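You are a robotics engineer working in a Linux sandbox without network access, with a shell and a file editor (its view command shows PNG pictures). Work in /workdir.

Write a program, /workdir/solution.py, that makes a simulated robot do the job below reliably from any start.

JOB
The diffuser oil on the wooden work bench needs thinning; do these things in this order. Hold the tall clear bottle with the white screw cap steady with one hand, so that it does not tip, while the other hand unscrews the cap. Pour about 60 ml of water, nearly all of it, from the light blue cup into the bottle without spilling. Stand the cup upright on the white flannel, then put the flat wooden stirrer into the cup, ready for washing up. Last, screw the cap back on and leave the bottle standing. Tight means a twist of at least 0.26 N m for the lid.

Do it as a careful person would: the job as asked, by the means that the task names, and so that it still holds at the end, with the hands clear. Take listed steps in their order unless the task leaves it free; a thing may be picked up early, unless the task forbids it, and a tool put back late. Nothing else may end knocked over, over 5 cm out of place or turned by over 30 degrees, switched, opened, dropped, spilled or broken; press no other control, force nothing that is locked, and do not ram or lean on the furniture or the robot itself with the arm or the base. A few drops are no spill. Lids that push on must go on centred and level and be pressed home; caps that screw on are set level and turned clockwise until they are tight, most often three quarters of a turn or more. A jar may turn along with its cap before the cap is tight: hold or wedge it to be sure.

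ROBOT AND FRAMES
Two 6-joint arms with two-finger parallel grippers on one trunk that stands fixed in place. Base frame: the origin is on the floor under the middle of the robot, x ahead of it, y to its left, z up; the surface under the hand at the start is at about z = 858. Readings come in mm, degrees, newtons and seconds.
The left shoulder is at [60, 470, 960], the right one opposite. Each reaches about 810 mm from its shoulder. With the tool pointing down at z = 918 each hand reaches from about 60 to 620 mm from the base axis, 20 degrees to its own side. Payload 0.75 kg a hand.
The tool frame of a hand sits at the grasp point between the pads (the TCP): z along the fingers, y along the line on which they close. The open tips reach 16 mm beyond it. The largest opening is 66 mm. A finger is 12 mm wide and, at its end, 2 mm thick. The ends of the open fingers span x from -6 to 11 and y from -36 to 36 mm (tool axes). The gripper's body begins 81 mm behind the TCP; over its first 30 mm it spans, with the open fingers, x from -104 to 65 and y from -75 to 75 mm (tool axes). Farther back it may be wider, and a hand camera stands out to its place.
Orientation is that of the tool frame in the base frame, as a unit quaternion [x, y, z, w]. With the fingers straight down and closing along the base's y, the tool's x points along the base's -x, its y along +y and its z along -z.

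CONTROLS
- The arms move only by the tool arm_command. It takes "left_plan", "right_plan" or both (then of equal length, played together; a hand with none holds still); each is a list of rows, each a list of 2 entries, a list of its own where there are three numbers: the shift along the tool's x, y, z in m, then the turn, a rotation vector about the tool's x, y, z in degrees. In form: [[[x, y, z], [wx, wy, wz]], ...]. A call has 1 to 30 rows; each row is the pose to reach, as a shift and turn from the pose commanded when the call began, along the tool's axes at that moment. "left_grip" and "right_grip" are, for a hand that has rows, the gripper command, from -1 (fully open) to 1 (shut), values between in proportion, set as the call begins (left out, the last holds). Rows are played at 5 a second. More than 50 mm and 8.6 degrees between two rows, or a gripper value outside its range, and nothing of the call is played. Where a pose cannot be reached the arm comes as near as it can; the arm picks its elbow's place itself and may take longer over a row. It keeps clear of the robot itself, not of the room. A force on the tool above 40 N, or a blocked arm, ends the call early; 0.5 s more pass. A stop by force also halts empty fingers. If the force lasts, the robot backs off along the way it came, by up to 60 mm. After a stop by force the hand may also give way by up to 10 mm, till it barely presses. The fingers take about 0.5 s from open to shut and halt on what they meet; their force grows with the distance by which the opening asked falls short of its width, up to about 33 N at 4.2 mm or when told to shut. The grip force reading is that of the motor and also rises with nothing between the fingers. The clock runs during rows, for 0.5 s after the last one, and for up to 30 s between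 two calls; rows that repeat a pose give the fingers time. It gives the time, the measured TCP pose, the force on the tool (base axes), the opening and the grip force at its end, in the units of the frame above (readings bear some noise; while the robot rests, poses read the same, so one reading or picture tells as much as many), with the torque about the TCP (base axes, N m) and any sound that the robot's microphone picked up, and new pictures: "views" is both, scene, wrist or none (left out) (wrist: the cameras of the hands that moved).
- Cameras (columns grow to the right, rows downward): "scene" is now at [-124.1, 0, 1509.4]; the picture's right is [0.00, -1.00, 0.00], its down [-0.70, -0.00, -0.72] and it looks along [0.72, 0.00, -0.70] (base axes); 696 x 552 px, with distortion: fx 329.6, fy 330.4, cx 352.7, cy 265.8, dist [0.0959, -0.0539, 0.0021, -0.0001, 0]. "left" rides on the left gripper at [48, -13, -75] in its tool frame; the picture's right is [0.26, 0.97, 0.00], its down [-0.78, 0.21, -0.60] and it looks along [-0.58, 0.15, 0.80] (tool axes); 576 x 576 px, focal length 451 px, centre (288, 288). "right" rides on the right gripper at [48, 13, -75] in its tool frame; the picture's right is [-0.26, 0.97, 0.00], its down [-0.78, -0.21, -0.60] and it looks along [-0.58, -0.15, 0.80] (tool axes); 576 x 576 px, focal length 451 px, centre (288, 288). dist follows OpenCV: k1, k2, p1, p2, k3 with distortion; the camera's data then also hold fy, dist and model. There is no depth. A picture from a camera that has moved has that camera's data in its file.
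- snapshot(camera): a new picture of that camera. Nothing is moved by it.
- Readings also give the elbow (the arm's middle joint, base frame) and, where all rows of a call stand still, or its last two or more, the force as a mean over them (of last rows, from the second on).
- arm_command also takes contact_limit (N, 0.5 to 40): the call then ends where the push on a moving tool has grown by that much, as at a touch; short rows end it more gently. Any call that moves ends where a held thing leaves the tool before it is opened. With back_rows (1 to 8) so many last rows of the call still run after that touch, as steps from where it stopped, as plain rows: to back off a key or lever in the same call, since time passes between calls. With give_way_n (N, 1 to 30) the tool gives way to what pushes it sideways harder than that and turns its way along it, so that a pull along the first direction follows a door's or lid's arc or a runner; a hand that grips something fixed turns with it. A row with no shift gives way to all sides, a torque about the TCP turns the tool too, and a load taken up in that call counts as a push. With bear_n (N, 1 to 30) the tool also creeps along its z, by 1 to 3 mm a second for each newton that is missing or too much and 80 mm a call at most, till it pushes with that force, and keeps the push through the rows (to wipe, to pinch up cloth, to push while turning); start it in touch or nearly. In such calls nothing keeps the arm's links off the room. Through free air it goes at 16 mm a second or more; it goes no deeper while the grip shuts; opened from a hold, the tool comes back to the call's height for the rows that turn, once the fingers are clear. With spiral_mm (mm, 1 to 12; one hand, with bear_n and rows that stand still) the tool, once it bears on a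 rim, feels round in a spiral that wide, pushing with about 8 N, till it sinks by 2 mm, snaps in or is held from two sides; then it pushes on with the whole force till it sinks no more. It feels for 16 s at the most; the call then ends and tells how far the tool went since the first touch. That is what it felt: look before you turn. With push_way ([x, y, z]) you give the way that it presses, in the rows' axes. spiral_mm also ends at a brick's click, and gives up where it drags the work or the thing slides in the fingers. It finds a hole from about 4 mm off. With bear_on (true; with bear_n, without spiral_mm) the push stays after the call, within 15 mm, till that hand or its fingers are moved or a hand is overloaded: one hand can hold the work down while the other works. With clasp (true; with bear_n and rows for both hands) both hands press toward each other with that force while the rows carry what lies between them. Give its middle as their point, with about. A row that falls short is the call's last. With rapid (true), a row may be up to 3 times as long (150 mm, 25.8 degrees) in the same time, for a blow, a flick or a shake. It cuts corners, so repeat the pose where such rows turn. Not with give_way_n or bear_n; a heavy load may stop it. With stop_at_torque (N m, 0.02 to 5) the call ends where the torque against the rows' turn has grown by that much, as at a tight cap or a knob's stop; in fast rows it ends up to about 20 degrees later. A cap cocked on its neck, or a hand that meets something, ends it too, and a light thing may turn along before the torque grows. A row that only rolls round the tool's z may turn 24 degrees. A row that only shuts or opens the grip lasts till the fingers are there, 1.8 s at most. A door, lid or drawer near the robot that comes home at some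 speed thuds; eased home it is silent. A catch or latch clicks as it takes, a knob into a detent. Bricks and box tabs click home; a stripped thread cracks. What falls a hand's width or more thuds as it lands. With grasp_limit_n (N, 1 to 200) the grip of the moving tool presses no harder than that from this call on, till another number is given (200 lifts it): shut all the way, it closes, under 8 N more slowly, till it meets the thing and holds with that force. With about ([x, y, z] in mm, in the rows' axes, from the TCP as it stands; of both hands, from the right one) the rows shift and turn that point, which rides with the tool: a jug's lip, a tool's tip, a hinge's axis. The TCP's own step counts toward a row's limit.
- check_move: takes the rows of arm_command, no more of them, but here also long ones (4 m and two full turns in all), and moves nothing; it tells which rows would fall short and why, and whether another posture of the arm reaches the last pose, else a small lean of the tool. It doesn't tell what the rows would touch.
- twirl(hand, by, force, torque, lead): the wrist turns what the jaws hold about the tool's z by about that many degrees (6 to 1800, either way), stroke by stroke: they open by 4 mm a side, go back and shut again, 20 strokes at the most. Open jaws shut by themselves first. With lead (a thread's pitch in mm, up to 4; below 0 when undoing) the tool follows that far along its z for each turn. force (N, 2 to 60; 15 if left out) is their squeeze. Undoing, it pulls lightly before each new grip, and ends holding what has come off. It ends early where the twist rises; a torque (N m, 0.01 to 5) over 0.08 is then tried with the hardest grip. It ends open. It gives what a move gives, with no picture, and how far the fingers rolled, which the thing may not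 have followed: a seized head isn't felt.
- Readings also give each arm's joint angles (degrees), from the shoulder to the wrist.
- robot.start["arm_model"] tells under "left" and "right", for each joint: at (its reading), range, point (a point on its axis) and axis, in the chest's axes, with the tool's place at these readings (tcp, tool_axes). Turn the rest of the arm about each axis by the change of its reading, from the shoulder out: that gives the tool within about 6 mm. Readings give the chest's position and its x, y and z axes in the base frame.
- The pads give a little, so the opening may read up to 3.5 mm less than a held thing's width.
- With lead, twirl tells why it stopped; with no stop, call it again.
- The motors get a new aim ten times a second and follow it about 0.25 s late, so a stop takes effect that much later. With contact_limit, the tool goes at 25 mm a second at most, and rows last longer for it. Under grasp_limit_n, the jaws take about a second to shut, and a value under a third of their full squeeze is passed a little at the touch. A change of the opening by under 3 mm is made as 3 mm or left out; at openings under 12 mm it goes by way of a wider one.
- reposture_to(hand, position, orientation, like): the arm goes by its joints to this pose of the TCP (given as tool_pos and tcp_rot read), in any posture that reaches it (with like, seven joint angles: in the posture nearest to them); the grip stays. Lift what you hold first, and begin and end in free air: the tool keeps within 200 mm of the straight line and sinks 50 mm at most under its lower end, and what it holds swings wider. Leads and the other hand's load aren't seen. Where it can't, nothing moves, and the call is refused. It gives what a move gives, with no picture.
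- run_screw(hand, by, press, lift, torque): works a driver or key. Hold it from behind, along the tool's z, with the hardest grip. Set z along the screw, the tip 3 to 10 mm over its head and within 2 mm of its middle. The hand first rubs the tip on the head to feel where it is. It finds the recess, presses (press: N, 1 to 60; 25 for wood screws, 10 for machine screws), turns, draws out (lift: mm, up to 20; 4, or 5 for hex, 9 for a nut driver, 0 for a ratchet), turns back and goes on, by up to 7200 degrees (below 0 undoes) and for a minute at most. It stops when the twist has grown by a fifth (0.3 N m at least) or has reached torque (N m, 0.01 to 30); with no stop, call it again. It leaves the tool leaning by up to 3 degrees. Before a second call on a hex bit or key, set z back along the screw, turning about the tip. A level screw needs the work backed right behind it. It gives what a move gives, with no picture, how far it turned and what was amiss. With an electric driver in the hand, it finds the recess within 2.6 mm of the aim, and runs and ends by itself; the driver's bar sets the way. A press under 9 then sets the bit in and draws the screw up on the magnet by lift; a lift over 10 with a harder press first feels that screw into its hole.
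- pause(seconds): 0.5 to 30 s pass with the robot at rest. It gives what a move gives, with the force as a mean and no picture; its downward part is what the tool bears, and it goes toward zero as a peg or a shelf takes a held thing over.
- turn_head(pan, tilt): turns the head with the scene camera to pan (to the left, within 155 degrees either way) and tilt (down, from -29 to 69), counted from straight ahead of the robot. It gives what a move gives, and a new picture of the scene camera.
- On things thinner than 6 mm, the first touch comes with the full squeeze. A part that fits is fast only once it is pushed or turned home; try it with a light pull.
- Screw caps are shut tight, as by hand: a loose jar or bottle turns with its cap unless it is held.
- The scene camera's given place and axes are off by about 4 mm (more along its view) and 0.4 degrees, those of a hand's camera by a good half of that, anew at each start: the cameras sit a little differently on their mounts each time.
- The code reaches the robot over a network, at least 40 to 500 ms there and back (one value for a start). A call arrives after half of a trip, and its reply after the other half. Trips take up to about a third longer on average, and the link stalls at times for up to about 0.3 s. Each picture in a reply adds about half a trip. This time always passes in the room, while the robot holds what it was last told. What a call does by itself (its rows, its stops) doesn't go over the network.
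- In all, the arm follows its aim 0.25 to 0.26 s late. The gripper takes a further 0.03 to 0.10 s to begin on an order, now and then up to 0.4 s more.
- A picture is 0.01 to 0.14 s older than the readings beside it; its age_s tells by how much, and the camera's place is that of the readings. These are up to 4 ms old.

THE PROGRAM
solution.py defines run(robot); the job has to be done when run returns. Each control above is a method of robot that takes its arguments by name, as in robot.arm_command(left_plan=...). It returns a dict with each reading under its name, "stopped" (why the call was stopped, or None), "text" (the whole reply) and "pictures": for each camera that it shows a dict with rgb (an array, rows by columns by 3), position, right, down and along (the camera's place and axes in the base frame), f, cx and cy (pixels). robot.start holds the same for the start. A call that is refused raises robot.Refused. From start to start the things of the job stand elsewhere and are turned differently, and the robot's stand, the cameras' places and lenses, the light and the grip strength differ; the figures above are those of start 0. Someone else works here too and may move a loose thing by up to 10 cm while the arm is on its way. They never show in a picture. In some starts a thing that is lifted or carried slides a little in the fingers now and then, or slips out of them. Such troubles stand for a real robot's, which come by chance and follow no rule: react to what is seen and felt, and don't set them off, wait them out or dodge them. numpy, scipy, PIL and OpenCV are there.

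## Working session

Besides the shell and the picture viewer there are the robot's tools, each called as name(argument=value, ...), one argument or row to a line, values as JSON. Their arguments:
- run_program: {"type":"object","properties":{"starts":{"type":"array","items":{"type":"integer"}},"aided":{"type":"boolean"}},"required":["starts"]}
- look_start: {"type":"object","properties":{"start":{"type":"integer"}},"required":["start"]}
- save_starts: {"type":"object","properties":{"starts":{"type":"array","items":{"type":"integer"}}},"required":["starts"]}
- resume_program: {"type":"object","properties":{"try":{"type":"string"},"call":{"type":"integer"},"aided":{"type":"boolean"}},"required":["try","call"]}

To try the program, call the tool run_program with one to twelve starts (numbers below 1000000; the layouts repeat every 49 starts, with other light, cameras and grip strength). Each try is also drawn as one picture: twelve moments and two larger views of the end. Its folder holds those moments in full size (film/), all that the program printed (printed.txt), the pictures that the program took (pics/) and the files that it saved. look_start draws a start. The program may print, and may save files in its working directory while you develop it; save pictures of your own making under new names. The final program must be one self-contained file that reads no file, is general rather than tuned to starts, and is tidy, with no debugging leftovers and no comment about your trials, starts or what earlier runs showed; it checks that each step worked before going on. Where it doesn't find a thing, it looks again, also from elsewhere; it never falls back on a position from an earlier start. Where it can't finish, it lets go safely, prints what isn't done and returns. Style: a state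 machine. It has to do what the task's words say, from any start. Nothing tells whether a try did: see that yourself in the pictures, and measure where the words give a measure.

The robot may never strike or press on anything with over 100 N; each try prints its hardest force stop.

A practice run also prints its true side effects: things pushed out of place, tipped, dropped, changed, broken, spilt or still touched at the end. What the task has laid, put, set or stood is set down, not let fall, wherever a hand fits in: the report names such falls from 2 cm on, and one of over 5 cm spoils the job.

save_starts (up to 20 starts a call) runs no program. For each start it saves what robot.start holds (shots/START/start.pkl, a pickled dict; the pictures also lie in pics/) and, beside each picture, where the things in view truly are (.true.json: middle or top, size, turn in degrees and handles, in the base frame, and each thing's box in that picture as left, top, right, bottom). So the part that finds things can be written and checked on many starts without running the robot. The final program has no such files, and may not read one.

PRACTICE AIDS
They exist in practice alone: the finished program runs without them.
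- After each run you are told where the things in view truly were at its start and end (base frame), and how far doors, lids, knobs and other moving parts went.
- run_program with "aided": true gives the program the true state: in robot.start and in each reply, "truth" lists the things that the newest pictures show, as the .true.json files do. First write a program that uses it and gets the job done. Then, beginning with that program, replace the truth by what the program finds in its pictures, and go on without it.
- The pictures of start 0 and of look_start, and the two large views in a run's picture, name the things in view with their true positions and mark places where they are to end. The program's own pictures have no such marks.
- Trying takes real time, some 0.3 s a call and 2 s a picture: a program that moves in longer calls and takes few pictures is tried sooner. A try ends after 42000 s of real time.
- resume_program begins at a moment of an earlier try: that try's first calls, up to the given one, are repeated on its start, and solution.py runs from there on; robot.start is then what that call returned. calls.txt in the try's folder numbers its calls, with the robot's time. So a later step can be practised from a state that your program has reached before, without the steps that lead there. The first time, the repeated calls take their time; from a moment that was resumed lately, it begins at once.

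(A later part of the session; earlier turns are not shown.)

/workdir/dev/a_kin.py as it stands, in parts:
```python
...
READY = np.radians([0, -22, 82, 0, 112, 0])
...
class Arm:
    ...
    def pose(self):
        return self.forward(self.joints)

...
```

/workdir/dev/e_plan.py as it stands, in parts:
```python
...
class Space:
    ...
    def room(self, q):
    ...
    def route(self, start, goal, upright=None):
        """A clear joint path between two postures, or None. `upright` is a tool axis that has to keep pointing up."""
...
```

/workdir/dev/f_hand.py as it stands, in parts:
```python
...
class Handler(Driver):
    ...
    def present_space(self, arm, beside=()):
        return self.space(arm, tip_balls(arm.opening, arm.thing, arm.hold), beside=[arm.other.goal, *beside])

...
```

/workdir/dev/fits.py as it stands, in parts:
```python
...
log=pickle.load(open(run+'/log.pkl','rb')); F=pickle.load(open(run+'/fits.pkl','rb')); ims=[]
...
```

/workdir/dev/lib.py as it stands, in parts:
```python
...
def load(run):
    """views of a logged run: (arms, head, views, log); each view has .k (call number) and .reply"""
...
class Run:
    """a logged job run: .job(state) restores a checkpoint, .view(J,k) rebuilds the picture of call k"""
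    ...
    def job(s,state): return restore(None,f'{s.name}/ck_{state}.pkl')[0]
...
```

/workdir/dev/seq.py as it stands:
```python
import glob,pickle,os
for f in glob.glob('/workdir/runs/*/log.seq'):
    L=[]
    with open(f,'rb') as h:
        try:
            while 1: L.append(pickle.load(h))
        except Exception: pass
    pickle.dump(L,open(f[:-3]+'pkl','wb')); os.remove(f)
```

run_program(
  starts=[40,41,42,43,44,45,46,47,48],
)

```text
start 40: the program ran to its end; ended at 586 s after 281 calls; force stops 0; side effects: none; picture: runs/039_start40/film.png
truly, at the start (base frame, mm): diffuser oil bottle middle [434.0, -68.0, 963.0], turned -175.0 degrees; soaking beaker middle [492.0, 39.0, 899.0], turned 26.0 degrees; face flannel middle [369.0, -453.0, 859.0], its own corners [[294.0, -366.0, 859.0], [283.0, -523.0, 859.0], [439.0, -537.0, 859.0], [451.0, -380.0, 859.0]], 100% lying open; wooden stirrer middle [307.0, -88.0, 859.0], turned -136.0 degrees; stud press lever middle [599.0, -590.0, 1084.0], turned to -0.0 degrees (shut 0.0, open 32.0); leather tab middle [538.0, -527.0, 861.0], turned -84.0 degrees; label roll middle [572.0, -418.0, 871.0], turned -92.0 degrees; leather tab middle [534.0, -627.0, 861.0], turned -104.0 degrees; signet ring middle [598.0, 496.0, 866.0], turned -72.0 degrees; stud press ram middle [665.0, -592.0, 973.0], slid to 0.0 (shut 0.0, open 37.0); flower brooch middle [617.0, 442.0, 866.0], turned -92.0 degrees; lid middle [434.0, -68.0, 1058.0], turned -175.0 degrees; electric toothbrush middle [609.0, -260.0, 964.0], turned -92.0 degrees; trinket dish middle [620.0, 500.0, 864.0], turned -92.0 degrees; silver bangle middle [622.0, 552.0, 866.0], turned -92.0 degrees; spare brush head middle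 [581.0, 299.0, 864.0], turned -102.0 degrees
truly, at the end (base frame, mm): diffuser oil bottle middle [430.0, -70.0, 963.0], turned -175.0 degrees; soaking beaker middle [368.0, -452.0, 904.0], turned -41.0 degrees; face flannel middle [369.0, -453.0, 859.0], its own corners [[294.0, -366.0, 859.0], [283.0, -523.0, 859.0], [439.0, -537.0, 859.0], [451.0, -380.0, 859.0]], 100% lying open; wooden stirrer middle [378.0, -475.0, 945.0], turned 113.0 degrees; stud press lever middle [599.0, -590.0, 1084.0], turned to -0.0 degrees (shut 0.0, open 32.0); leather tab middle [538.0, -527.0, 861.0], turned -84.0 degrees; label roll middle [572.0, -418.0, 871.0], turned -92.0 degrees; electric toothbrush power button middle [594.0, -259.0, 956.0], slid to -0.0 (shut 0.0, open 3.0); lid middle [430.0, -70.0, 1058.0], turned -162.0 degrees
truly, parts that move: stud press lever turns from 0 (shut) to 32 (open) degrees: -0 at the start, -0 to -0 on the way, -0 at the end; stud press ram slides from 0 (shut) to 37 (open) mm: 0 at the start, 0 to 0 on the way, 0 at the end; electric toothbrush power button slides from 0 (shut) to 3 (open) mm: -0 at the start, -0 to -0 on the way, -0 at the end; label printer print button slides from 0 (shut) to 3 (open) mm: -0 at the start, -0 to -0 on the way, -0 at the end; ultrasonic cleaner start button slides from 0 (shut) to 3 (open) mm: -0 at the start, -0 to -0 on the way, -0 at the end; battery tester test button slides from 0 (shut) to 3 (open) mm: -0 at the start, -0 to -0 on the way, -0 at the end; ultraviolet steriliser start button slides from 0 (shut) to 3 (open) mm: -0 at the start, -0 to -0 on the way, -0 at the end; ultraviolet steriliser lid turns from 0 (shut) to 100 (open) degrees: -0 at the start, -0 to -0 on the way, -0 at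 the end
Trouble in setting the cap on the bottle: the fingers have missed the bottle

start 41: the program ran to its end; ended at 532 s after 255 calls; force stops 0; side effects: none; picture: runs/039_start41/film.png
truly, at the start (base frame, mm): diffuser oil bottle middle [478.0, 99.0, 975.0], turned -34.0 degrees; soaking beaker middle [516.0, 283.0, 912.0], turned 100.0 degrees; face flannel middle [379.0, -293.0, 872.0], its own corners [[307.0, -204.0, 872.0], [291.0, -360.0, 872.0], [447.0, -379.0, 872.0], [463.0, -222.0, 872.0]], 100% lying open; wooden stirrer middle [351.0, 100.0, 872.0], turned -92.0 degrees; stud press lever middle [605.0, -437.0, 1096.0], turned to -0.0 degrees (shut 0.0, open 32.0); leather tab middle [538.0, -472.0, 873.0], turned -106.0 degrees; leather tab middle [546.0, -372.0, 873.0], turned -86.0 degrees; stud press ram middle [671.0, -441.0, 986.0], slid to 0.0 (shut 0.0, open 37.0); lid middle [478.0, 99.0, 1070.0], turned -34.0 degrees; spare brush head middle [614.0, 452.0, 876.0], turned -104.0 degrees; sponge middle [624.0, -538.0, 885.0]; label roll middle [583.0, -265.0, 884.0], turned -94.0 degrees; make-up brush middle [610.0, 327.0, 876.0], turned -82.0 degrees
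truly, at the end (base frame, mm): diffuser oil bottle middle [475.0, 99.0, 975.0], turned -38.0 degrees; soaking beaker middle [377.0, -288.0, 917.0], turned 2.0 degrees; face flannel middle [379.0, -292.0, 872.0], its own corners [[307.0, -204.0, 872.0], [291.0, -360.0, 872.0], [447.0, -379.0, 872.0], [463.0, -222.0, 872.0]], 100% lying open; wooden stirrer middle [364.0, -266.0, 957.0], turned -61.0 degrees; stud press lever middle [605.0, -437.0, 1096.0], turned to -0.0 degrees (shut 0.0, open 32.0); leather tab middle [538.0, -472.0, 873.0], turned -106.0 degrees; lid middle [475.0, 99.0, 1070.0], turned -165.0 degrees; leather tab middle [546.0, -372.0, 873.0], turned -86.0 degrees; stud press ram middle [671.0, -441.0, 986.0], slid to 0.0 (shut 0.0, open 37.0)
truly, parts that move: stud press lever turns from 0 (shut) to 32 (open) degrees: -0 at the start, -0 to -0 on the way, -0 at the end; stud press ram slides from 0 (shut) to 37 (open) mm: 0 at the start, 0 to 0 on the way, 0 at the end; hot towel cabinet door turns from 0 (shut) to 88 (open) degrees: 0 at the start, 0 to 0 on the way, 0 at the end; label printer print button slides from 0 (shut) to 3 (open) mm: -0 at the start, -0 to -0 on the way, -0 at the end; electric toothbrush power button slides from 0 (shut) to 3 (open) mm: -0 at the start, -0 to -0 on the way, -0 at the end; battery tester test button slides from 0 (shut) to 3 (open) mm: -0 at the start, -0 to -0 on the way, -0 at the end; battery charger switch slides from 0 (shut) to 14 (open) mm: 0 at the start, 0 to 0 on the way, 0 at the end; battery tester bay spring contact slides from 0 (shut) to 4 (open) mm: -0 at the start, -0 to -0 on the way, -0 at the end

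start 42: the program ran to its end; ended at 1002 s after 402 calls; force stops 0; side effects: none; picture: runs/039_start42/film.png
truly, at the start (base frame, mm): diffuser oil bottle middle [476.0, 6.0, 966.0], turned 161.0 degrees; soaking beaker middle [456.0, 168.0, 902.0], turned -33.0 degrees; face flannel middle [392.0, -287.0, 862.0], its own corners [[317.0, -200.0, 862.0], [306.0, -357.0, 862.0], [462.0, -371.0, 862.0], [474.0, -214.0, 862.0]], 100% lying open; wooden stirrer middle [378.0, 214.0, 862.0], turned -89.0 degrees; stud press lever middle [622.0, -424.0, 1087.0], turned to -0.0 degrees (shut 0.0, open 32.0); leather tab middle [557.0, -461.0, 864.0], turned -104.0 degrees; leather tab middle [561.0, -361.0, 864.0], turned -84.0 degrees; spare brush head middle [604.0, 465.0, 867.0], turned -102.0 degrees; stud press ram middle [688.0, -427.0, 976.0], slid to 0.0 (shut 0.0, open 37.0); make-up brush middle [604.0, 339.0, 866.0], turned -80.0 degrees; sponge middle [644.0, -525.0, 876.0]
truly, at the end (base frame, mm): diffuser oil bottle middle [344.0, -25.0, 966.0], turned 158.0 degrees; soaking beaker middle [384.0, -283.0, 907.0], turned -15.0 degrees; face flannel middle [392.0, -287.0, 862.0], its own corners [[317.0, -200.0, 862.0], [306.0, -357.0, 862.0], [462.0, -371.0, 862.0], [474.0, -214.0, 862.0]], 100% lying open; wooden stirrer middle [402.0, -300.0, 948.0], turned 138.0 degrees; stud press lever middle [622.0, -424.0, 1087.0], turned to -0.0 degrees (shut 0.0, open 32.0); leather tab middle [557.0, -461.0, 864.0], turned -104.0 degrees
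truly, parts that move: stud press lever turns from 0 (shut) to 32 (open) degrees: -0 at the start, -0 to -0 on the way, -0 at the end; stud press ram slides from 0 (shut) to 37 (open) mm: 0 at the start, 0 to 0 on the way, 0 at the end; hot towel cabinet door turns from 0 (shut) to 88 (open) degrees: 0 at the start, 0 to 0 on the way, 0 at the end; label printer print button slides from 0 (shut) to 3 (open) mm: -0 at the start, -0 to -0 on the way, -0 at the end; electric toothbrush power button slides from 0 (shut) to 3 (open) mm: -0 at the start, -0 to -0 on the way, -0 at the end; battery charger switch slides from 0 (shut) to 14 (open) mm: 0 at the start, 0 to 0 on the way, 0 at the end; battery tester test button slides from 0 (shut) to 3 (open) mm: -0 at the start, -0 to -0 on the way, -0 at the end; left bench unit top drawer slides from 0 (shut) to 504 (open) mm: 0 at the start, 0 to 0 on the way, 0 at the end
Trouble in standing the cup on the flannel: the cup has slid in the fingers
Trouble in putting the stirrer into the cup: the left arm cannot reach where it has to go

start 43: the program ran to its end; ended at 585 s after 258 calls; force stops 0; side effects: none; picture: runs/039_start43/film.png
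truly, at the start (base frame, mm): diffuser oil bottle middle [394.0, 28.0, 965.0], turned -75.0 degrees; soaking beaker middle [530.0, 208.0, 901.0], turned 115.0 degrees; face flannel middle [417.0, -221.0, 862.0], its own corners [[343.0, -133.0, 862.0], [330.0, -290.0, 862.0], [487.0, -306.0, 862.0], [500.0, -149.0, 862.0]], 100% lying open; wooden stirrer middle [364.0, 351.0, 862.0], turned 59.0 degrees; stud press lever middle [646.0, -361.0, 1086.0], turned to -0.0 degrees (shut 0.0, open 32.0); leather tab middle [580.0, -397.0, 863.0], turned -105.0 degrees; leather tab middle [585.0, -297.0, 863.0], turned -85.0 degrees; spare brush head middle [638.0, 528.0, 866.0], turned -103.0 degrees; make-up brush middle [636.0, 403.0, 866.0], turned -81.0 degrees
truly, at the end (base frame, mm): diffuser oil bottle middle [395.0, 30.0, 965.0], turned -85.0 degrees; soaking beaker middle [414.0, -220.0, 906.0], turned 48.0 degrees; face flannel middle [417.0, -221.0, 862.0], its own corners [[343.0, -133.0, 862.0], [330.0, -290.0, 862.0], [487.0, -306.0, 862.0], [500.0, -149.0, 862.0]], 100% lying open; wooden stirrer middle [394.0, -204.0, 947.0], turned -40.0 degrees; stud press lever middle [646.0, -361.0, 1086.0], turned to -0.0 degrees (shut 0.0, open 32.0)
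truly, parts that move: stud press lever turns from 0 (shut) to 32 (open) degrees: -0 at the start, -0 to -0 on the way, -0 at the end; stud press ram slides from 0 (shut) to 37 (open) mm: 0 at the start, 0 to 0 on the way, 0 at the end; hot towel cabinet door turns from 0 (shut) to 88 (open) degrees: 0 at the start, 0 to 0 on the way, 0 at the end; electric toothbrush power button slides from 0 (shut) to 3 (open) mm: -0 at the start, -0 to -0 on the way, -0 at the end; battery tester test button slides from 0 (shut) to 3 (open) mm: -0 at the start, -0 to -0 on the way, -0 at the end; label printer print button slides from 0 (shut) to 3 (open) mm: -0 at the start, -0 to -0 on the way, -0 at the end; ultraviolet steriliser start button slides from 0 (shut) to 3 (open) mm: -0 at the start, -0 to -0 on the way, -0 at the end; left bench unit top drawer slides from 0 (shut) to 504 (open) mm: 0 at the start, 0 to 0 on the way, 0 at the end

start 44: the program ran to its end; ended at 642 s after 246 calls; force stops 0; side effects: none; picture: runs/039_start44/film.png
truly, at the start (base frame, mm): diffuser oil bottle middle [435.0, 71.0, 958.0], turned 45.0 degrees; soaking beaker middle [407.0, 249.0, 894.0], turned 125.0 degrees; face flannel middle [377.0, -180.0, 855.0], its own corners [[298.0, -98.0, 855.0], [296.0, -255.0, 855.0], [453.0, -260.0, 855.0], [455.0, -103.0, 854.0]], 100% lying open; wooden stirrer middle [288.0, 256.0, 854.0], turned 103.0 degrees; stud press lever middle [615.0, -304.0, 1079.0], turned to -0.0 degrees (shut 0.0, open 32.0); make-up brush middle [554.0, 457.0, 859.0], turned -77.0 degrees; spare brush head middle [547.0, 582.0, 859.0], turned -99.0 degrees; leather tab middle [552.0, -345.0, 856.0], turned -101.0 degrees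; rechargeable battery middle [572.0, 309.0, 863.0], turned -89.0 degrees; lid middle [435.0, 71.0, 1053.0], turned 45.0 degrees; rechargeable battery middle [572.0, 282.0, 863.0], turned -89.0 degrees
truly, at the end (base frame, mm): diffuser oil bottle middle [431.0, 67.0, 958.0], turned 12.0 degrees; soaking beaker middle [378.0, -183.0, 899.0], turned 124.0 degrees; face flannel middle [377.0, -180.0, 855.0], its own corners [[298.0, -98.0, 855.0], [296.0, -255.0, 855.0], [453.0, -260.0, 855.0], [455.0, -103.0, 854.0]], 100% lying open; wooden stirrer middle [362.0, -165.0, 940.0], turned -48.0 degrees; stud press lever middle [615.0, -304.0, 1079.0], turned to -0.0 degrees (shut 0.0, open 32.0); make-up brush middle [554.0, 457.0, 859.0], turned -77.0 degrees
truly, parts that move: stud press lever turns from 0 (shut) to 32 (open) degrees: -0 at the start, -0 to -0 on the way, -0 at the end; stud press ram slides from 0 (shut) to 37 (open) mm: 0 at the start, 0 to 0 on the way, 0 at the end; hot towel cabinet door turns from 0 (shut) to 88 (open) degrees: 0 at the start, 0 to 0 on the way, 0 at the end; hot towel cabinet switch slides from 0 (shut) to 14 (open) mm: 0 at the start, 0 to 0 on the way, 0 at the end; electric toothbrush power button slides from 0 (shut) to 3 (open) mm: -0 at the start, -0 to -0 on the way, -0 at the end; label printer print button slides from 0 (shut) to 3 (open) mm: -0 at the start, -0 to -0 on the way, -0 at the end; battery tester test button slides from 0 (shut) to 3 (open) mm: -0 at the start, -0 to -0 on the way, -0 at the end; ultraviolet steriliser start button slides from 0 (shut) to 3 (open) mm: -0 at the start, -0 to -0 on the way, -0 at the end

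start 45: the program ran to its end; ended at 565 s after 242 calls; force stops 0; side effects: beaker tipped; picture: runs/039_start45/film.png
truly, at the start (base frame, mm): diffuser oil bottle middle [359.0, -62.0, 975.0], turned -38.0 degrees; soaking beaker middle [473.0, 124.0, 911.0], turned 109.0 degrees; face flannel middle [432.0, -253.0, 871.0], its own corners [[349.0, -175.0, 871.0], [354.0, -332.0, 871.0], [511.0, -330.0, 871.0], [507.0, -173.0, 871.0]], 100% lying open; wooden stirrer middle [302.0, 148.0, 871.0], turned -66.0 degrees; spare brush head middle [568.0, 516.0, 876.0], turned -97.0 degrees; stud press lever middle [676.0, -366.0, 1096.0], turned to -0.0 degrees (shut 0.0, open 32.0); make-up brush middle [580.0, 391.0, 875.0], turned -75.0 degrees; lid middle [359.0, -62.0, 1070.0], turned -38.0 degrees; leather tab middle [614.0, -410.0, 873.0], turned -99.0 degrees; flower brooch middle [589.0, 662.0, 878.0], turned -87.0 degrees; leather tab middle [608.0, -310.0, 873.0], turned -79.0 degrees
truly, at the end (base frame, mm): diffuser oil bottle middle [358.0, -62.0, 975.0], turned -26.0 degrees; soaking beaker middle [403.0, -234.0, 903.0], turned 71.0 degrees; face flannel middle [435.0, -252.0, 871.0], its own corners [[353.0, -175.0, 871.0], [355.0, -328.0, 871.0], [511.0, -329.0, 871.0], [509.0, -172.0, 871.0]], 100% lying open; wooden stirrer middle [302.0, 148.0, 871.0], turned -66.0 degrees; lid middle [410.0, -383.0, 883.0], turned 62.0 degrees; electric toothbrush middle [652.0, -37.0, 976.0], turned -87.0 degrees; laundry tag middle [605.0, 70.0, 869.0], turned -82.0 degrees; label roll middle [632.0, -199.0, 883.0], turned -87.0 degrees; leather tab middle [608.0, -310.0, 873.0], turned -79.0 degrees; laundry tag middle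 [702.0, -114.0, 869.0], turned -94.0 degrees; rechargeable battery middle [610.0, 154.0, 879.0], turned -87.0 degrees; rechargeable battery middle [608.0, 184.0, 879.0], turned -87.0 degrees; leather tab middle [614.0, -410.0, 873.0], turned -99.0 degrees; battery tray middle [607.0, 200.0, 874.0], turned -87.0 degrees; salt scoop middle [688.0, 145.0, 883.0], turned -87.0 degrees; lid middle [782.0, -29.0, 917.0], turned -87.0 degrees
truly, parts that move: stud press lever turns from 0 (shut) to 32 (open) degrees: -0 at the start, -0 to -0 on the way, -0 at the end; stud press ram slides from 0 (shut) to 37 (open) mm: 0 at the start, 0 to 0 on the way, 0 at the end; hot towel cabinet door turns from 0 (shut) to 88 (open) degrees: 0 at the start, 0 to 0 on the way, 0 at the end; electric toothbrush power button slides from 0 (shut) to 3 (open) mm: -0 at the start, -0 to -0 on the way, -0 at the end; battery tester test button slides from 0 (shut) to 3 (open) mm: -0 at the start, -0 to -0 on the way, -0 at the end; label printer print button slides from 0 (shut) to 3 (open) mm: -0 at the start, -0 to -0 on the way, -0 at the end; ultraviolet steriliser start button slides from 0 (shut) to 3 (open) mm: -0 at the start, -0 to -0 on the way, -0 at the end; right bench unit top drawer slides from 0 (shut) to 504 (open) mm: 0 at the start, 0 to 0 on the way, 0 at the end
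Trouble in standing the cup on the flannel: the right hand does not get down to the bench
Trouble in standing the cup on the flannel: the right hand does not get down to the bench
Trouble in standing the cup on the flannel: the right hand does not get down to the bench
Trouble in standing the cup on the flannel: the right hand does not get down to the bench
Trouble in standing the cup on the flannel: the left arm cannot reach where it has to go
Trouble in standing the cup on the flannel: the left arm cannot reach where it has to go
Trouble in standing the cup on the flannel: the left arm cannot reach where it has to go
Trouble in standing the cup on the flannel: the left arm cannot reach where it has to go
Not done: standing the cup on the flannel, putting the stirrer into the cup, setting the cap on the bottle, screwing the cap tight, standing the bottle where it was

start 46: the program ran to its end; ended at 611 s after 288 calls; force stops 0; side effects: none; picture: runs/039_start46/film.png
truly, at the start (base frame, mm): diffuser oil bottle middle [476.0, 46.0, 966.0], turned -5.0 degrees; soaking beaker middle [488.0, 303.0, 902.0], turned -157.0 degrees; face flannel middle [385.0, -244.0, 862.0], its own corners [[307.0, -160.0, 862.0], [302.0, -317.0, 862.0], [459.0, -325.0, 862.0], [464.0, -168.0, 862.0]], 100% lying open; wooden stirrer middle [324.0, 75.0, 862.0], turned 23.0 degrees; stud press lever middle [620.0, -372.0, 1087.0], turned to -0.0 degrees (shut 0.0, open 32.0); leather tab middle [556.0, -412.0, 864.0], turned -102.0 degrees; spare brush head middle [569.0, 515.0, 867.0], turned -100.0 degrees; make-up brush middle [573.0, 390.0, 866.0], turned -78.0 degrees; leather tab middle [557.0, -312.0, 864.0], turned -82.0 degrees; stud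 press ram middle [686.0, -372.0, 976.0], slid to 0.0 (shut 0.0, open 37.0); sponge middle [646.0, -472.0, 875.0]
truly, at the end (base frame, mm): diffuser oil bottle middle [474.0, 46.0, 966.0], turned -1.0 degrees; soaking beaker middle [384.0, -243.0, 907.0], turned 94.0 degrees; face flannel middle [385.0, -244.0, 862.0], its own corners [[307.0, -160.0, 862.0], [302.0, -317.0, 862.0], [459.0, -325.0, 862.0], [464.0, -168.0, 862.0]], 100% lying open; wooden stirrer middle [367.0, -224.0, 947.0], turned -47.0 degrees; stud press lever middle [620.0, -372.0, 1087.0], turned to -0.0 degrees (shut 0.0, open 32.0)
truly, parts that move: stud press lever turns from 0 (shut) to 32 (open) degrees: -0 at the start, -0 to -0 on the way, -0 at the end; stud press ram slides from 0 (shut) to 37 (open) mm: 0 at the start, 0 to 0 on the way, 0 at the end; hot towel cabinet door turns from 0 (shut) to 88 (open) degrees: 0 at the start, 0 to 0 on the way, 0 at the end; electric toothbrush power button slides from 0 (shut) to 3 (open) mm: -0 at the start, -0 to -0 on the way, -0 at the end; battery tester test button slides from 0 (shut) to 3 (open) mm: -0 at the start, -0 to -0 on the way, -0 at the end; label printer print button slides from 0 (shut) to 3 (open) mm: -0 at the start, -0 to -0 on the way, -0 at the end; left bench unit top drawer slides from 0 (shut) to 504 (open) mm: 0 at the start, 0 to 0 on the way, 0 at the end; battery charger switch slides from 0 (shut) to 14 (open) mm: 0 at the start, 0 to 0 on the way, 0 at the end
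Trouble in putting the stirrer into the cup: the stirrer is not in front of the fingers

start 47: the program ran to its end; ended at 678 s after 313 calls; force stops 0; side effects: none; picture: runs/039_start47/film.png
truly, at the start (base frame, mm): diffuser oil bottle middle [374.0, 8.0, 972.0], turned 166.0 degrees; soaking beaker middle [402.0, 272.0, 908.0], turned 130.0 degrees; face flannel middle [360.0, -163.0, 869.0], its own corners [[285.0, -77.0, 869.0], [275.0, -234.0, 869.0], [431.0, -247.0, 869.0], [442.0, -90.0, 869.0]], 100% lying open; wooden stirrer middle [279.0, 160.0, 869.0], turned 80.0 degrees; stud press lever middle [592.0, -300.0, 1093.0], turned to -0.0 degrees (shut 0.0, open 32.0); leather tab middle [526.0, -337.0, 870.0], turned -104.0 degrees; make-up brush middle [571.0, 464.0, 873.0], turned -80.0 degrees; spare brush head middle [570.0, 589.0, 873.0], turned -102.0 degrees; hot towel cabinet door middle [678.0, -548.0, 997.0], turned to 0.0 degrees (shut 0.0, open 88.0); sponge middle [614.0, -400.0, 882.0]; rechargeable battery middle [581.0, 315.0, 877.0], turned -92.0 degrees; stud press ram middle [657.0, -302.0, 983.0], slid to 0.0 (shut 0.0, open 37.0); face flannel middle [563.0, -659.0, 869.0], its own corners [[485.0, -602.0, 869.0], [481.0, -700.0, 869.0], [639.0, -713.0, 869.0], [643.0, -615.0, 869.0]], 100% lying open; leather tab middle [530.0, -237.0, 870.0], turned -84.0 degrees; rechargeable battery middle [579.0, 287.0, 877.0], turned -92.0 degrees
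truly, at the end (base frame, mm): diffuser oil bottle middle [376.0, 11.0, 972.0], turned 149.0 degrees; soaking beaker middle [365.0, -168.0, 913.0], turned 54.0 degrees; face flannel middle [360.0, -163.0, 869.0], its own corners [[285.0, -77.0, 869.0], [275.0, -234.0, 869.0], [431.0, -247.0, 869.0], [442.0, -90.0, 869.0]], 100% lying open; wooden stirrer middle [379.0, -189.0, 954.0], turned 126.0 degrees; stud press lever middle [592.0, -300.0, 1093.0], turned to -0.0 degrees (shut 0.0, open 32.0); make-up brush middle [571.0, 464.0, 873.0], turned -80.0 degrees; leather tab middle [526.0, -337.0, 870.0], turned -104.0 degrees
truly, parts that move: stud press lever turns from 0 (shut) to 32 (open) degrees: -0 at the start, -0 to -0 on the way, -0 at the end; hot towel cabinet door turns from 0 (shut) to 88 (open) degrees: 0 at the start, 0 to 0 on the way, 0 at the end; stud press ram slides from 0 (shut) to 37 (open) mm: 0 at the start, 0 to 0 on the way, 0 at the end; hot towel cabinet switch slides from 0 (shut) to 14 (open) mm: 0 at the start, 0 to 0 on the way, 0 at the end; electric toothbrush power button slides from 0 (shut) to 3 (open) mm: -0 at the start, -0 to -0 on the way, -0 at the end; label printer print button slides from 0 (shut) to 3 (open) mm: -0 at the start, -0 to -0 on the way, -0 at the end; battery tester test button slides from 0 (shut) to 3 (open) mm: -0 at the start, -0 to -0 on the way, -0 at the end; right bench unit top drawer slides from 0 (shut) to 504 (open) mm: 0 at the start, 0 to 0 on the way, 0 at the end
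Trouble in putting the stirrer into the cup: the stirrer is not in front of the fingers
Trouble in putting the stirrer into the cup: the left arm was stopped: stopped in row 5 (left hand): the held thing left the tool; the commanded pose is now the measured one

start 48: the program ran to its end; ended at 592 s after 269 calls; force stops 0; side effects: none; picture: runs/039_start48/film.png
truly, at the start (base frame, mm): diffuser oil bottle middle [461.0, 30.0, 974.0], turned -177.0 degrees; soaking beaker middle [436.0, 403.0, 911.0], turned 12.0 degrees; face flannel middle [491.0, -203.0, 871.0], its own corners [[407.0, -125.0, 871.0], [413.0, -283.0, 871.0], [570.0, -279.0, 871.0], [564.0, -121.0, 871.0]], 100% lying open; wooden stirrer middle [327.0, 346.0, 871.0], turned -79.0 degrees; spare brush head middle [616.0, 568.0, 875.0], turned -96.0 degrees; make-up brush middle [630.0, 443.0, 875.0], turned -74.0 degrees
truly, at the end (base frame, mm): diffuser oil bottle middle [460.0, 30.0, 974.0], turned -172.0 degrees; soaking beaker middle [487.0, -201.0, 916.0], turned -110.0 degrees; face flannel middle [491.0, -203.0, 871.0], its own corners [[407.0, -125.0, 871.0], [413.0, -283.0, 871.0], [570.0, -279.0, 871.0], [564.0, -121.0, 871.0]], 100% lying open; wooden stirrer middle [469.0, -182.0, 956.0], turned -46.0 degrees
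truly, parts that move: stud press lever turns from 0 (shut) to 32 (open) degrees: -0 at the start, -0 to -0 on the way, -0 at the end; stud press ram slides from 0 (shut) to 37 (open) mm: 0 at the start, 0 to 0 on the way, 0 at the end; electric toothbrush power button slides from 0 (shut) to 3 (open) mm: -0 at the start, -0 to -0 on the way, -0 at the end; battery tester test button slides from 0 (shut) to 3 (open) mm: -0 at the start, -0 to -0 on the way, -0 at the end; left bench unit top drawer slides from 0 (shut) to 504 (open) mm: 0 at the start, 0 to 0 on the way, 0 at the end; right bench unit top drawer slides from 0 (shut) to 504 (open) mm: 0 at the start, 0 to 0 on the way, 0 at the end; label printer print button slides from 0 (shut) to 3 (open) mm: -0 at the start, -0 to -0 on the way, -0 at the end; hot towel cabinet door turns from 0 (shut) to 88 (open) degrees: 0 at the start, 0 to 0 on the way, 0 at the end
```

```bash
cd /workdir/dev; python seq.py; for s in 40 41 42 43 44 45 46 47 48; do tail -1 ../runs/039_start$s/say.txt; done; k=$(grep -m1 "== pour" ../runs/039_start45/say.txt | awk '{print $1}'); ./S 039_start45 $k 200 | awk '!($2=="fit" && $1==p && $NF<0.62){print} {p=$1}' | cut -c1-110; cat t11.py
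```

```text
 281 == end 5443s 431 MB
 255 == end 4723s 442 MB
 402 == end 7194s 433 MB
 258 == end 5642s 406 MB
 246 == end 5933s 402 MB
 242 == end 3732s 427 MB
 288 == end 5396s 444 MB
 313 == end 6320s 427 MB
 269 == end 9091s 407 MB
-- 039_start45
 71 == pour 368s
 74 fit held cap [ 0.6 -0.4 -0.6 0.1 0.5 -0. ] 0.57
 80 touch [ 0.5 1.1 -2.4] 2.1:5 0.1:5 -0.1:12 0.0:-2
 82 let_go right [ 410. -390. 872.1]
 86 locate cup [474.7 121.6 873.1] 1.17 [-0.3 0.6 0.3]
 88 fit_near held cup [ 1.4 -0.5 -0.3 0. 0. -0. ] 0.90
 90 fit_near held cup [-0.6 -0.2 0. 0. 0. -0. ] 0.85
 92 shut left cup 57.50 [-0.2 -1.4 0.1 0.2 0.1 -0.1]
 94 fit held cup [-2.7 -0.1 -0.6 -0.4 -1.1 0.2] 0.88
 96 fit held cup [-0.8 0.1 0.4 0.1 0.8 -0. ] 0.83
 102 locate bottle [360. -67. 871.5] 0.68 [-0.1 -1.3 0.3]
 102 sight_up fit [ 0.1 -0.2 0.2 0. -0. 0.1] 0.75 
 103 fit held cup [-0.2 -0.2 0.3 -0.3 -0.6 -0. ] 0.94
 103 sight_up held cup [ 2.2 -3.7 2.8 0.4 -3.4 0. ] 0.86
 106 watch_hold held cup [ 0.7 0. 0.3 0. -0.5 0. ] 0.88
 108 watch_hold held cup [-0.1 0.5 -1.5 0.4 -0.7 -0.1] 0.88
 110 == stand_cup 1611s
 112 fit held cup [-2.1 3.6 -3.2 -1.1 4.2 0.2] 0.86
 117 touch [-1. -0.9 -0.7] 1.6:3 0.0:4 0.1:5 0.0:-3
 119 let_go left [530. 30. 872.1]
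 124 locate cup [528.7 30. 872.4] 0.94 [-1.3 -0. 0.3]
 126 fit_near held cup [ 0.2 -0.2 1.1 0. -0. 0. ] 0.92
 128 fit_near held cup [-0.2 -0.5 -0.1 0. -0. -0. ] 0.83
 130 shut right cup 56.70 [-1.7 -0.4 0.9 0.2 -0.2 -0.4]
 132 fit held cup [-0.1 -0.5 0. -0.8 -1.5 -0.2] 0.72
 136 locate flannel [ 433.9 -254.7 874.3] 0.96 [0.1 2.3 0.2]
 137 fit held cup [ 0.3 -0.2 0.1 0.1 -1.1 0. ] 0.27
 140 TROUBLE Trouble('the right hand does not get down to the bench')
 140 touch_down885 < put1379 < stand_cup1737
 140 == recover 2910s
 155 locate bottle [360. -64.5 871. ] 0.91 [-0. 2.6 -0.7]
 155 locate stirrer [304.5 145.7 870.5] 1.31 [ 1.1 -0. -0.7]
 155 locate flannel [ 434.4 -255.6 873.9] 0.96 [ 0.4 -0.9 -0.4]
 155 locate cap [ 412. -386.3 871.3] 1.01 [ 2. 3.7 -0.8]
 155 == stand_cup 2998s
 159 locate flannel [ 433.9 -254.7 873.5] 1.00 [-0.5 1. -0.3]
 160 fit held cup [-1.2 0.3 8.3 0.1 1.9 -0.1] 0.39
 163 TROUBLE Trouble('the right hand does not get down to the bench')
 163 touch_down885 < put1379 < stand_cup1737
 163 == recover 3069s
 179 locate bottle [359.4 -65.5 870.9] 0.81 [-0.6 -0.9 -0.1]
 179 locate stirrer [304. 145.9 870.6] 1.25 [-0.4 0.2 0.1]
 179 locate flannel [ 433.4 -256.3 873.4] 0.93 [-0.4 -1.6 -0.1]
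 179 locate cap [ 411.5 -386.8 871.2] 1.11 [-0.5 -0.5 -0.2]
 179 == stand_cup 3173s
 183 locate flannel [ 428.4 -252.7 874.1] 0.95 [-5. 3.5 0.8]
 184 fit held cup [-0.7 0.5 -1.9 0.2 -3.1 0.1] 0.37
 188 TROUBLE Trouble('the right hand does not get down to the bench')
 188 touch_down885 < put1379 < stand_cup1737
 188 == recover 3246s
from lib import *
ims=[]
zs=np.arange(55,100,.2)
for name in sys.argv[1:]:
    R=Run(name); L=open(f'../runs/{name}/say.txt').read().split('\n'); ks=[int(l.split()[0]) for l in L if 'LIP' in l][1::2] or [int(l.split()[0]) for l in L if 'watch_hold' in l][-2:]
    J=R.job('pour'); V=[R.view(J,k) for k in ks]; v=V[0]
    pose,sh=max((fit_outline([Bottle.BAND,(Bottle.COLLAR,white,EDGE),(Bottle.LABEL,white,EDGE)],[v],turned(J.bottle.pose,a),[3,3,1,0,0,6],(6,4,3,2,1.5)) for a in (-12,0,12)),key=lambda f:f[1])
    r=ring(36.5,0,360,3.3); w=apply(pose,r)-pose[:3,3]; i=(unit(w)@unit((pose[:3,3]-v.origin)*[1,1,0])).argmax(); r=np.roll(r,60-i,0)[:120]
    px=v.project(apply(pose,r[None]+UP*zs[::-1,None,None])); A,B=[np.nan_to_num(sample(x.rgb,px)) for x in V]
    d=np.median(np.abs(np.log(A+8)-np.log(B+8)).sum(2),1)[::-1]; d=ndimage.gaussian_filter1d(d,2); on=zs[d>.45*np.percentile(d,90)]
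    print(name,on[0].round(1),on[-1].round(1),round((on[-1]-on[0])*5))
    o=(np.hstack([A,B])*1.6).clip(0,255).astype(np.uint8); o[::25,115:125]=255; cv2.putText(o,name[9:],(3,14),0,.5,(255,255,0),1); ims.append(o)
sheet(ims,min(len(ims),6))
```

View /workdir/runs/039_start45/film.png

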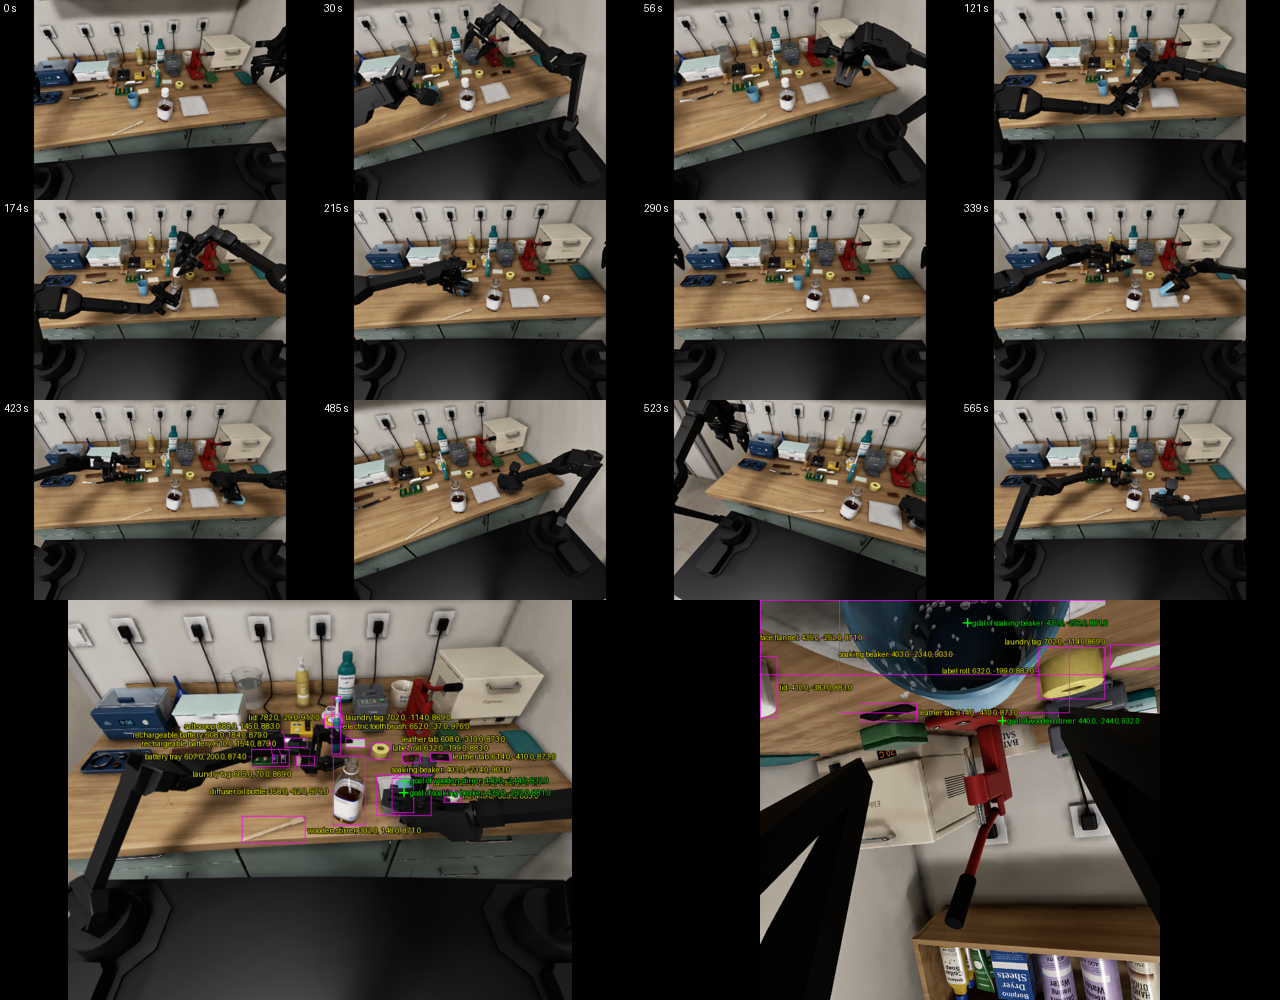

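```bash
cd /workdir/dev; python t11.py 039_start4{0,1,2,3,4,5,6,7,8}; cp ../m.png ../m1.png; python fits.py 039_start45 300 5 p132 p135 p136 p137 p158 p160 p182 p184; python - <<'E'
import pickle
L=pickle.load(open('/workdir/runs/039_start45/log.pkl','rb'))
print([(k,L[k][2]['right_grip_width']) for k in [130,131,133,134,138,139,140,141,145,161,163,186,188,190,200,220,235] if 'right_grip_width' in L[k][2]])
E
grep "^ 137" ../runs/039_start45/say.txt | awk '{print $NF}' | tr '\n' ' '; ./S 039_start45 189 260 | awk '!($2=="fit" && $1==p && $NF<0.62){print} {p=$1}' | cut -c1-110 | grep -v locate
```

```text
039_start40 55.0 99.8 224
039_start41 65.8 77.4 58
039_start42 58.6 77.8 96
039_start43 61.2 77.6 82
039_start44 66.0 99.8 169
039_start45 56.8 77.0 101
039_start46 65.4 76.2 54
039_start47 55.0 76.4 107
039_start48 64.6 76.8 61
[(130, 56.7), (131, 56.7), (133, 52.5), (134, 52.5), (138, 52.5), (139, 52.5), (140, 52.5), (141, 52.5), (145, 52.5), (161, 52.1), (163, 52.1), (186, 51.9), (188, 51.9), (190, 51.9), (220, 51.9), (235, 65.9)]
0.27 0.25 0.30 0.27 0.29 0.35 0.40 0.43 0.59 0.41 0.42 0.43 0.50 0.57 0.31 0.44 0.39 0.44 0.41 0.40 0.39 0.29 0.37 0.49 0.38 0.46 0.21 0.29 0.34 0.48 0.51 0.47 0.51 0.40 0.41 0.38 0.52 0.50 0.36 0.49 0.32 -- 039_start45
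 205 fit held cup [ 6.9 -0.2 -13.6 0.7 2.4 -0.3] 0.51
 205 fit held cup [ 7.6 -0.1 -14.7 -0.2 -0.5 0.4] 0.63
 205 fit held cup [ -0.6 -0. -11. 0. 5.5 -0.1] 0.71
 205 fit held cup [ 1.5 0.1 -5.8 -0.6 -0.1 -0.1] 0.71
 205 fit held cup [ 1.9 0.2 4. -0.1 4.7 -0.4] 0.68
 205 fit held cup [ 2.7 0.1 8.1 -0.7 -1.7 0.2] 0.70
 205 fit held cup [ 2.4 -0.1 18. 0.3 3.9 0.3] 0.63
 208 TROUBLE Trouble('the right hand does not get down to the bench')
 208 touch_down885 < put1379 < put_aside1410 < empty_hands1418 < recover1817
 208 == recover 3366s
 222 == stand_cup 3425s
 228 fit held cup [ 2.4 0.2 -0.6 0.5 0.5 0.2] 0.54
 228 fit held cup [ 1.2 0.1 -4.3 0. -4.2 -0.2] 0.65
 234 touch [2.6 3.9 5.8] 1.4:12 -1.0:12 -1.4:14 0.0:-3
 236 let_go right [ 433.8 -253.9 878.2]
 236 TROUBLE Cramped('the left arm cannot reach where it has to go')
 236 move851 < travel1147 < park1177 < stand_cup1738
 236 == recover 3714s
 238 TROUBLE Cramped('the left arm cannot reach where it has to go')
 238 move851 < travel1147 < park1177 < recover1814
 238 == recover 3723s
 240 TROUBLE Cramped('the left arm cannot reach where it has to go')
 240 move851 < travel1147 < park1177 < recover1814
 240 == recover 3728s
 242 TROUBLE Cramped('the left arm cannot reach where it has to go')
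 242 move851 < travel1147 < park1177 < recover1814
 242 == give_up 3732s
 242 == end 3732s 427 MB
```

View /workdir/m.png

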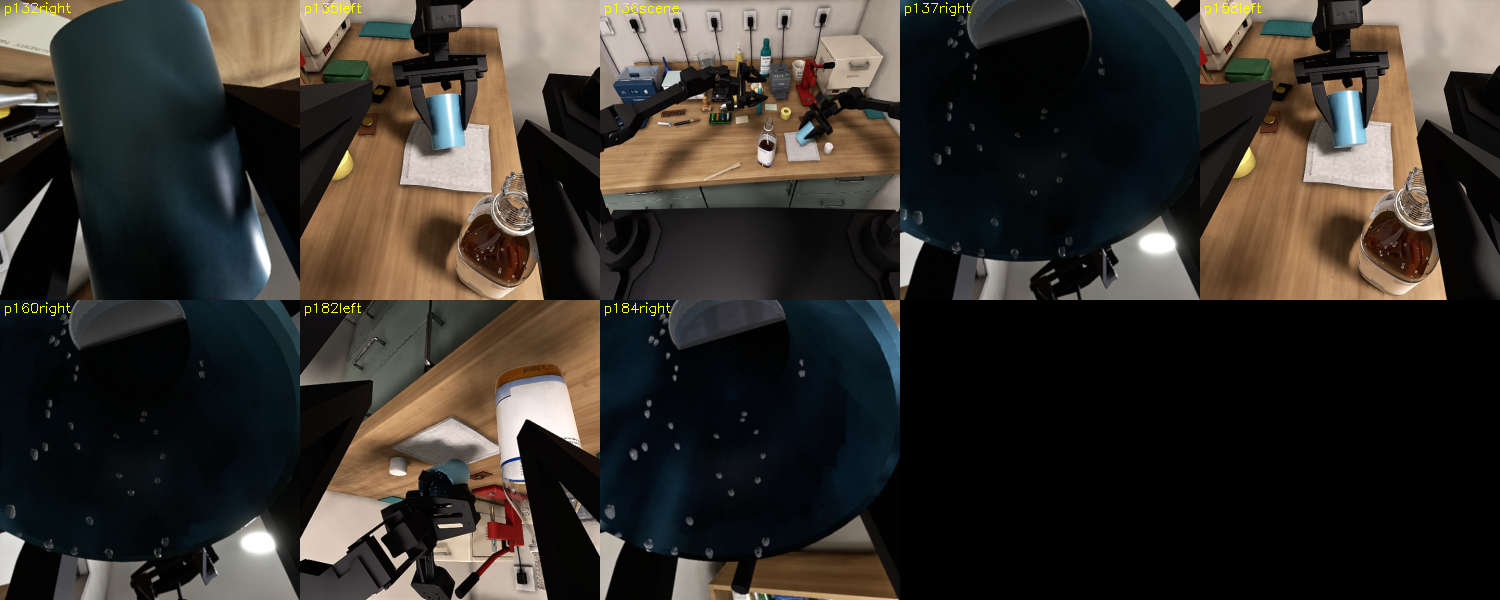

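View /workdir/m1.png

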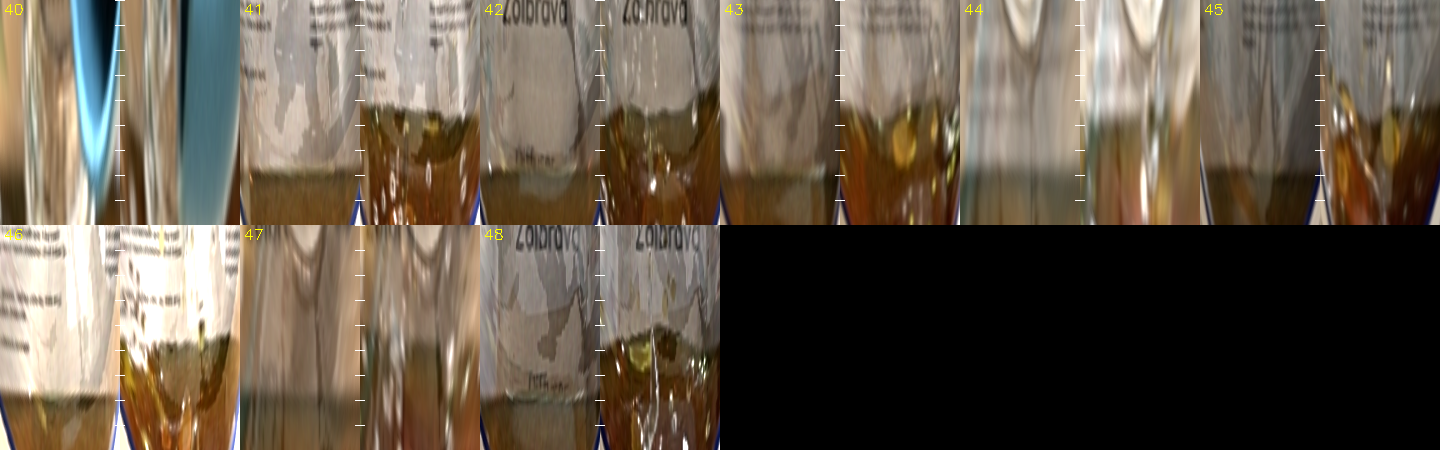

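```bash
cd /workdir/dev; for s in 40 42 47; do awk '!($2=="fit" && $1==p && $NF<0.8){print} {p=$1}' ../runs/039_start$s/say.txt | grep -B4 -A1 TROUBLE | cut -c1-110 | sed 's/  */ /g'; echo; done; grep "==\|let_go" ../runs/039_start42/say.txt | cut -c1-60 | sed 's/  */ /g' | tr '\n' ';'; cat > t35.py <<'E'
from lib import *
R=Run('039_start45'); J=R.job('give_up'); a=J.arms['left']; S=J.present_space(a); print(np.degrees(a.goal),np.degrees(a.other.goal),S.room(a.goal),S.room(READY),a.pose[:3,3],a.other.pose[:3,3])
print(S.route(a.goal,READY) is None, J.present_space(a.other).route(a.other.goal,READY) is None); a.other.goal=READY; print(J.present_space(a).route(a.goal,READY) is None)
E
python t35.py
```

```text
 189 fit held cap [ 2.3 -0. 0.6 0.5 -1.1 -0.3] 0.98
 193 locate bottle [431.2 -66.4 857.9] 0.88 [-0.1 1.7 1.1]
 195 fit_near fit [-0.2 0.1 -0.6 -0. 0. -0.1] 0.83 
 197 fit_near fit [ 0.1 0. -0.6 -0. 0. 0.8] 0.80 
 199 TROUBLE Trouble('the fingers have missed the bottle')
 199 shut1336 < steady_bottle1556 < set_cap_on1770

 135 fit held cup [ 9.1 0.3 -8. -0.5 -0.5 0. ] 0.26
 135 fit held cup [-4.3 1. -7.7 0.6 -1.6 -0.1] 0.84
 135 fit held cup [-4.1 0.9 6.6 0.4 -2.1 -0.2] 0.81
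 135 fit held cup [11.6 1. -7.5 0.3 -1.9 0. ] 0.85
 135 TROUBLE Trouble('the cup has slid in the fingers')
 135 check_hold1274 < pick1346 < fetch1358 < stand_cup1733
--
 192 locate cup [ 383.1 -288.2 861.4] 0.90 [-0.5 1.3 -1.2]
 192 sight_up fit [ 0. 0. -0.1 -0. 0. 0.4] 0.94 
 193 fit held stirrer [ 6.6 0.2 -1.7 0.1 1.5 -0.2] 0.77
 193 sight_up held stirrer [-8. 0. -2.3 -1.5 3.8 -0.1] 0.54
 193 TROUBLE Cramped('the left arm cannot reach where it has to go')
 193 move851 < line857 < dip_stirrer1758

 127 inspect False
 127 == dip_stirrer 2423s
 130 locate stirrer [286.2 163.4 861.2] 1.26 [ 2.4 1.3 -0.1]
 133 fit_near fit [-4.1 -9.5 -0. 0. 0. -1.7] 0.19 
 133 TROUBLE Trouble('the stirrer is not in front of the fingers')
 133 surround1324 < pick1341 < fetch1358 < dip_stirrer1754
--
 168 touch [ 0.8 -1.3 1.5] 9.0:1 0.4:3 -0.1:10 0.0:-3
 169 shut left stirrer 10.90 [-0.3 -0. -0.1 0.1 -0. 0. ]
 171 fit held stirrer [ 0.8 -0.6 -2.9 0. 0.8 0.5] 0.80
 172 STOP stopped in row 5 (left hand): the held thing left the tool; the commanded pose is now the measured o
 172 TROUBLE Trouble('the left arm was stopped: stopped in row 5 (left hand): the held thing left the tool; th
 172 move854 < travel1147 < dip_stirrer1755

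 0 == calibrate_arms 0s; 24 == find_things 115s; 24 == unscrew 178s; 79 == pour 441s; 87 let_go left [500. 390. 858.6]; 115 == stand_cup 2064s; 123 let_go left [320. -60. 858.6]; 135 == recover 2821s; 148 == stand_cup 3044s; 163 let_go right [ 389.4 -290.2 863.4]; 170 == dip_stirrer 3270s; 193 == recover 3372s; 209 == make_room 3448s; 219 let_go left [380. 270. 858.6]; 241 let_go left [350. -30. 858.6]; 243 == dip_stirrer 4348s; 267 let_go left [350. 150. 858.6]; 298 let_go right [ 401.1 -305.9 956.3]; 301 == dip_stirrer 5670s; 305 == set_cap_on 5689s; 341 == tighten 6171s; 402 == return_bottle 7194s; 402 == end 7194s 433 MB;[37.5 46.4 61.  98.3 61.5 56. ] [ 64.3   3.5 125.8 -71.5  63.  120.7] 7.409687922409681 45.500331713945556 [ 462.6  -61.2 1027. ] [ 361.5 -236.   965.2]
True False
True
```

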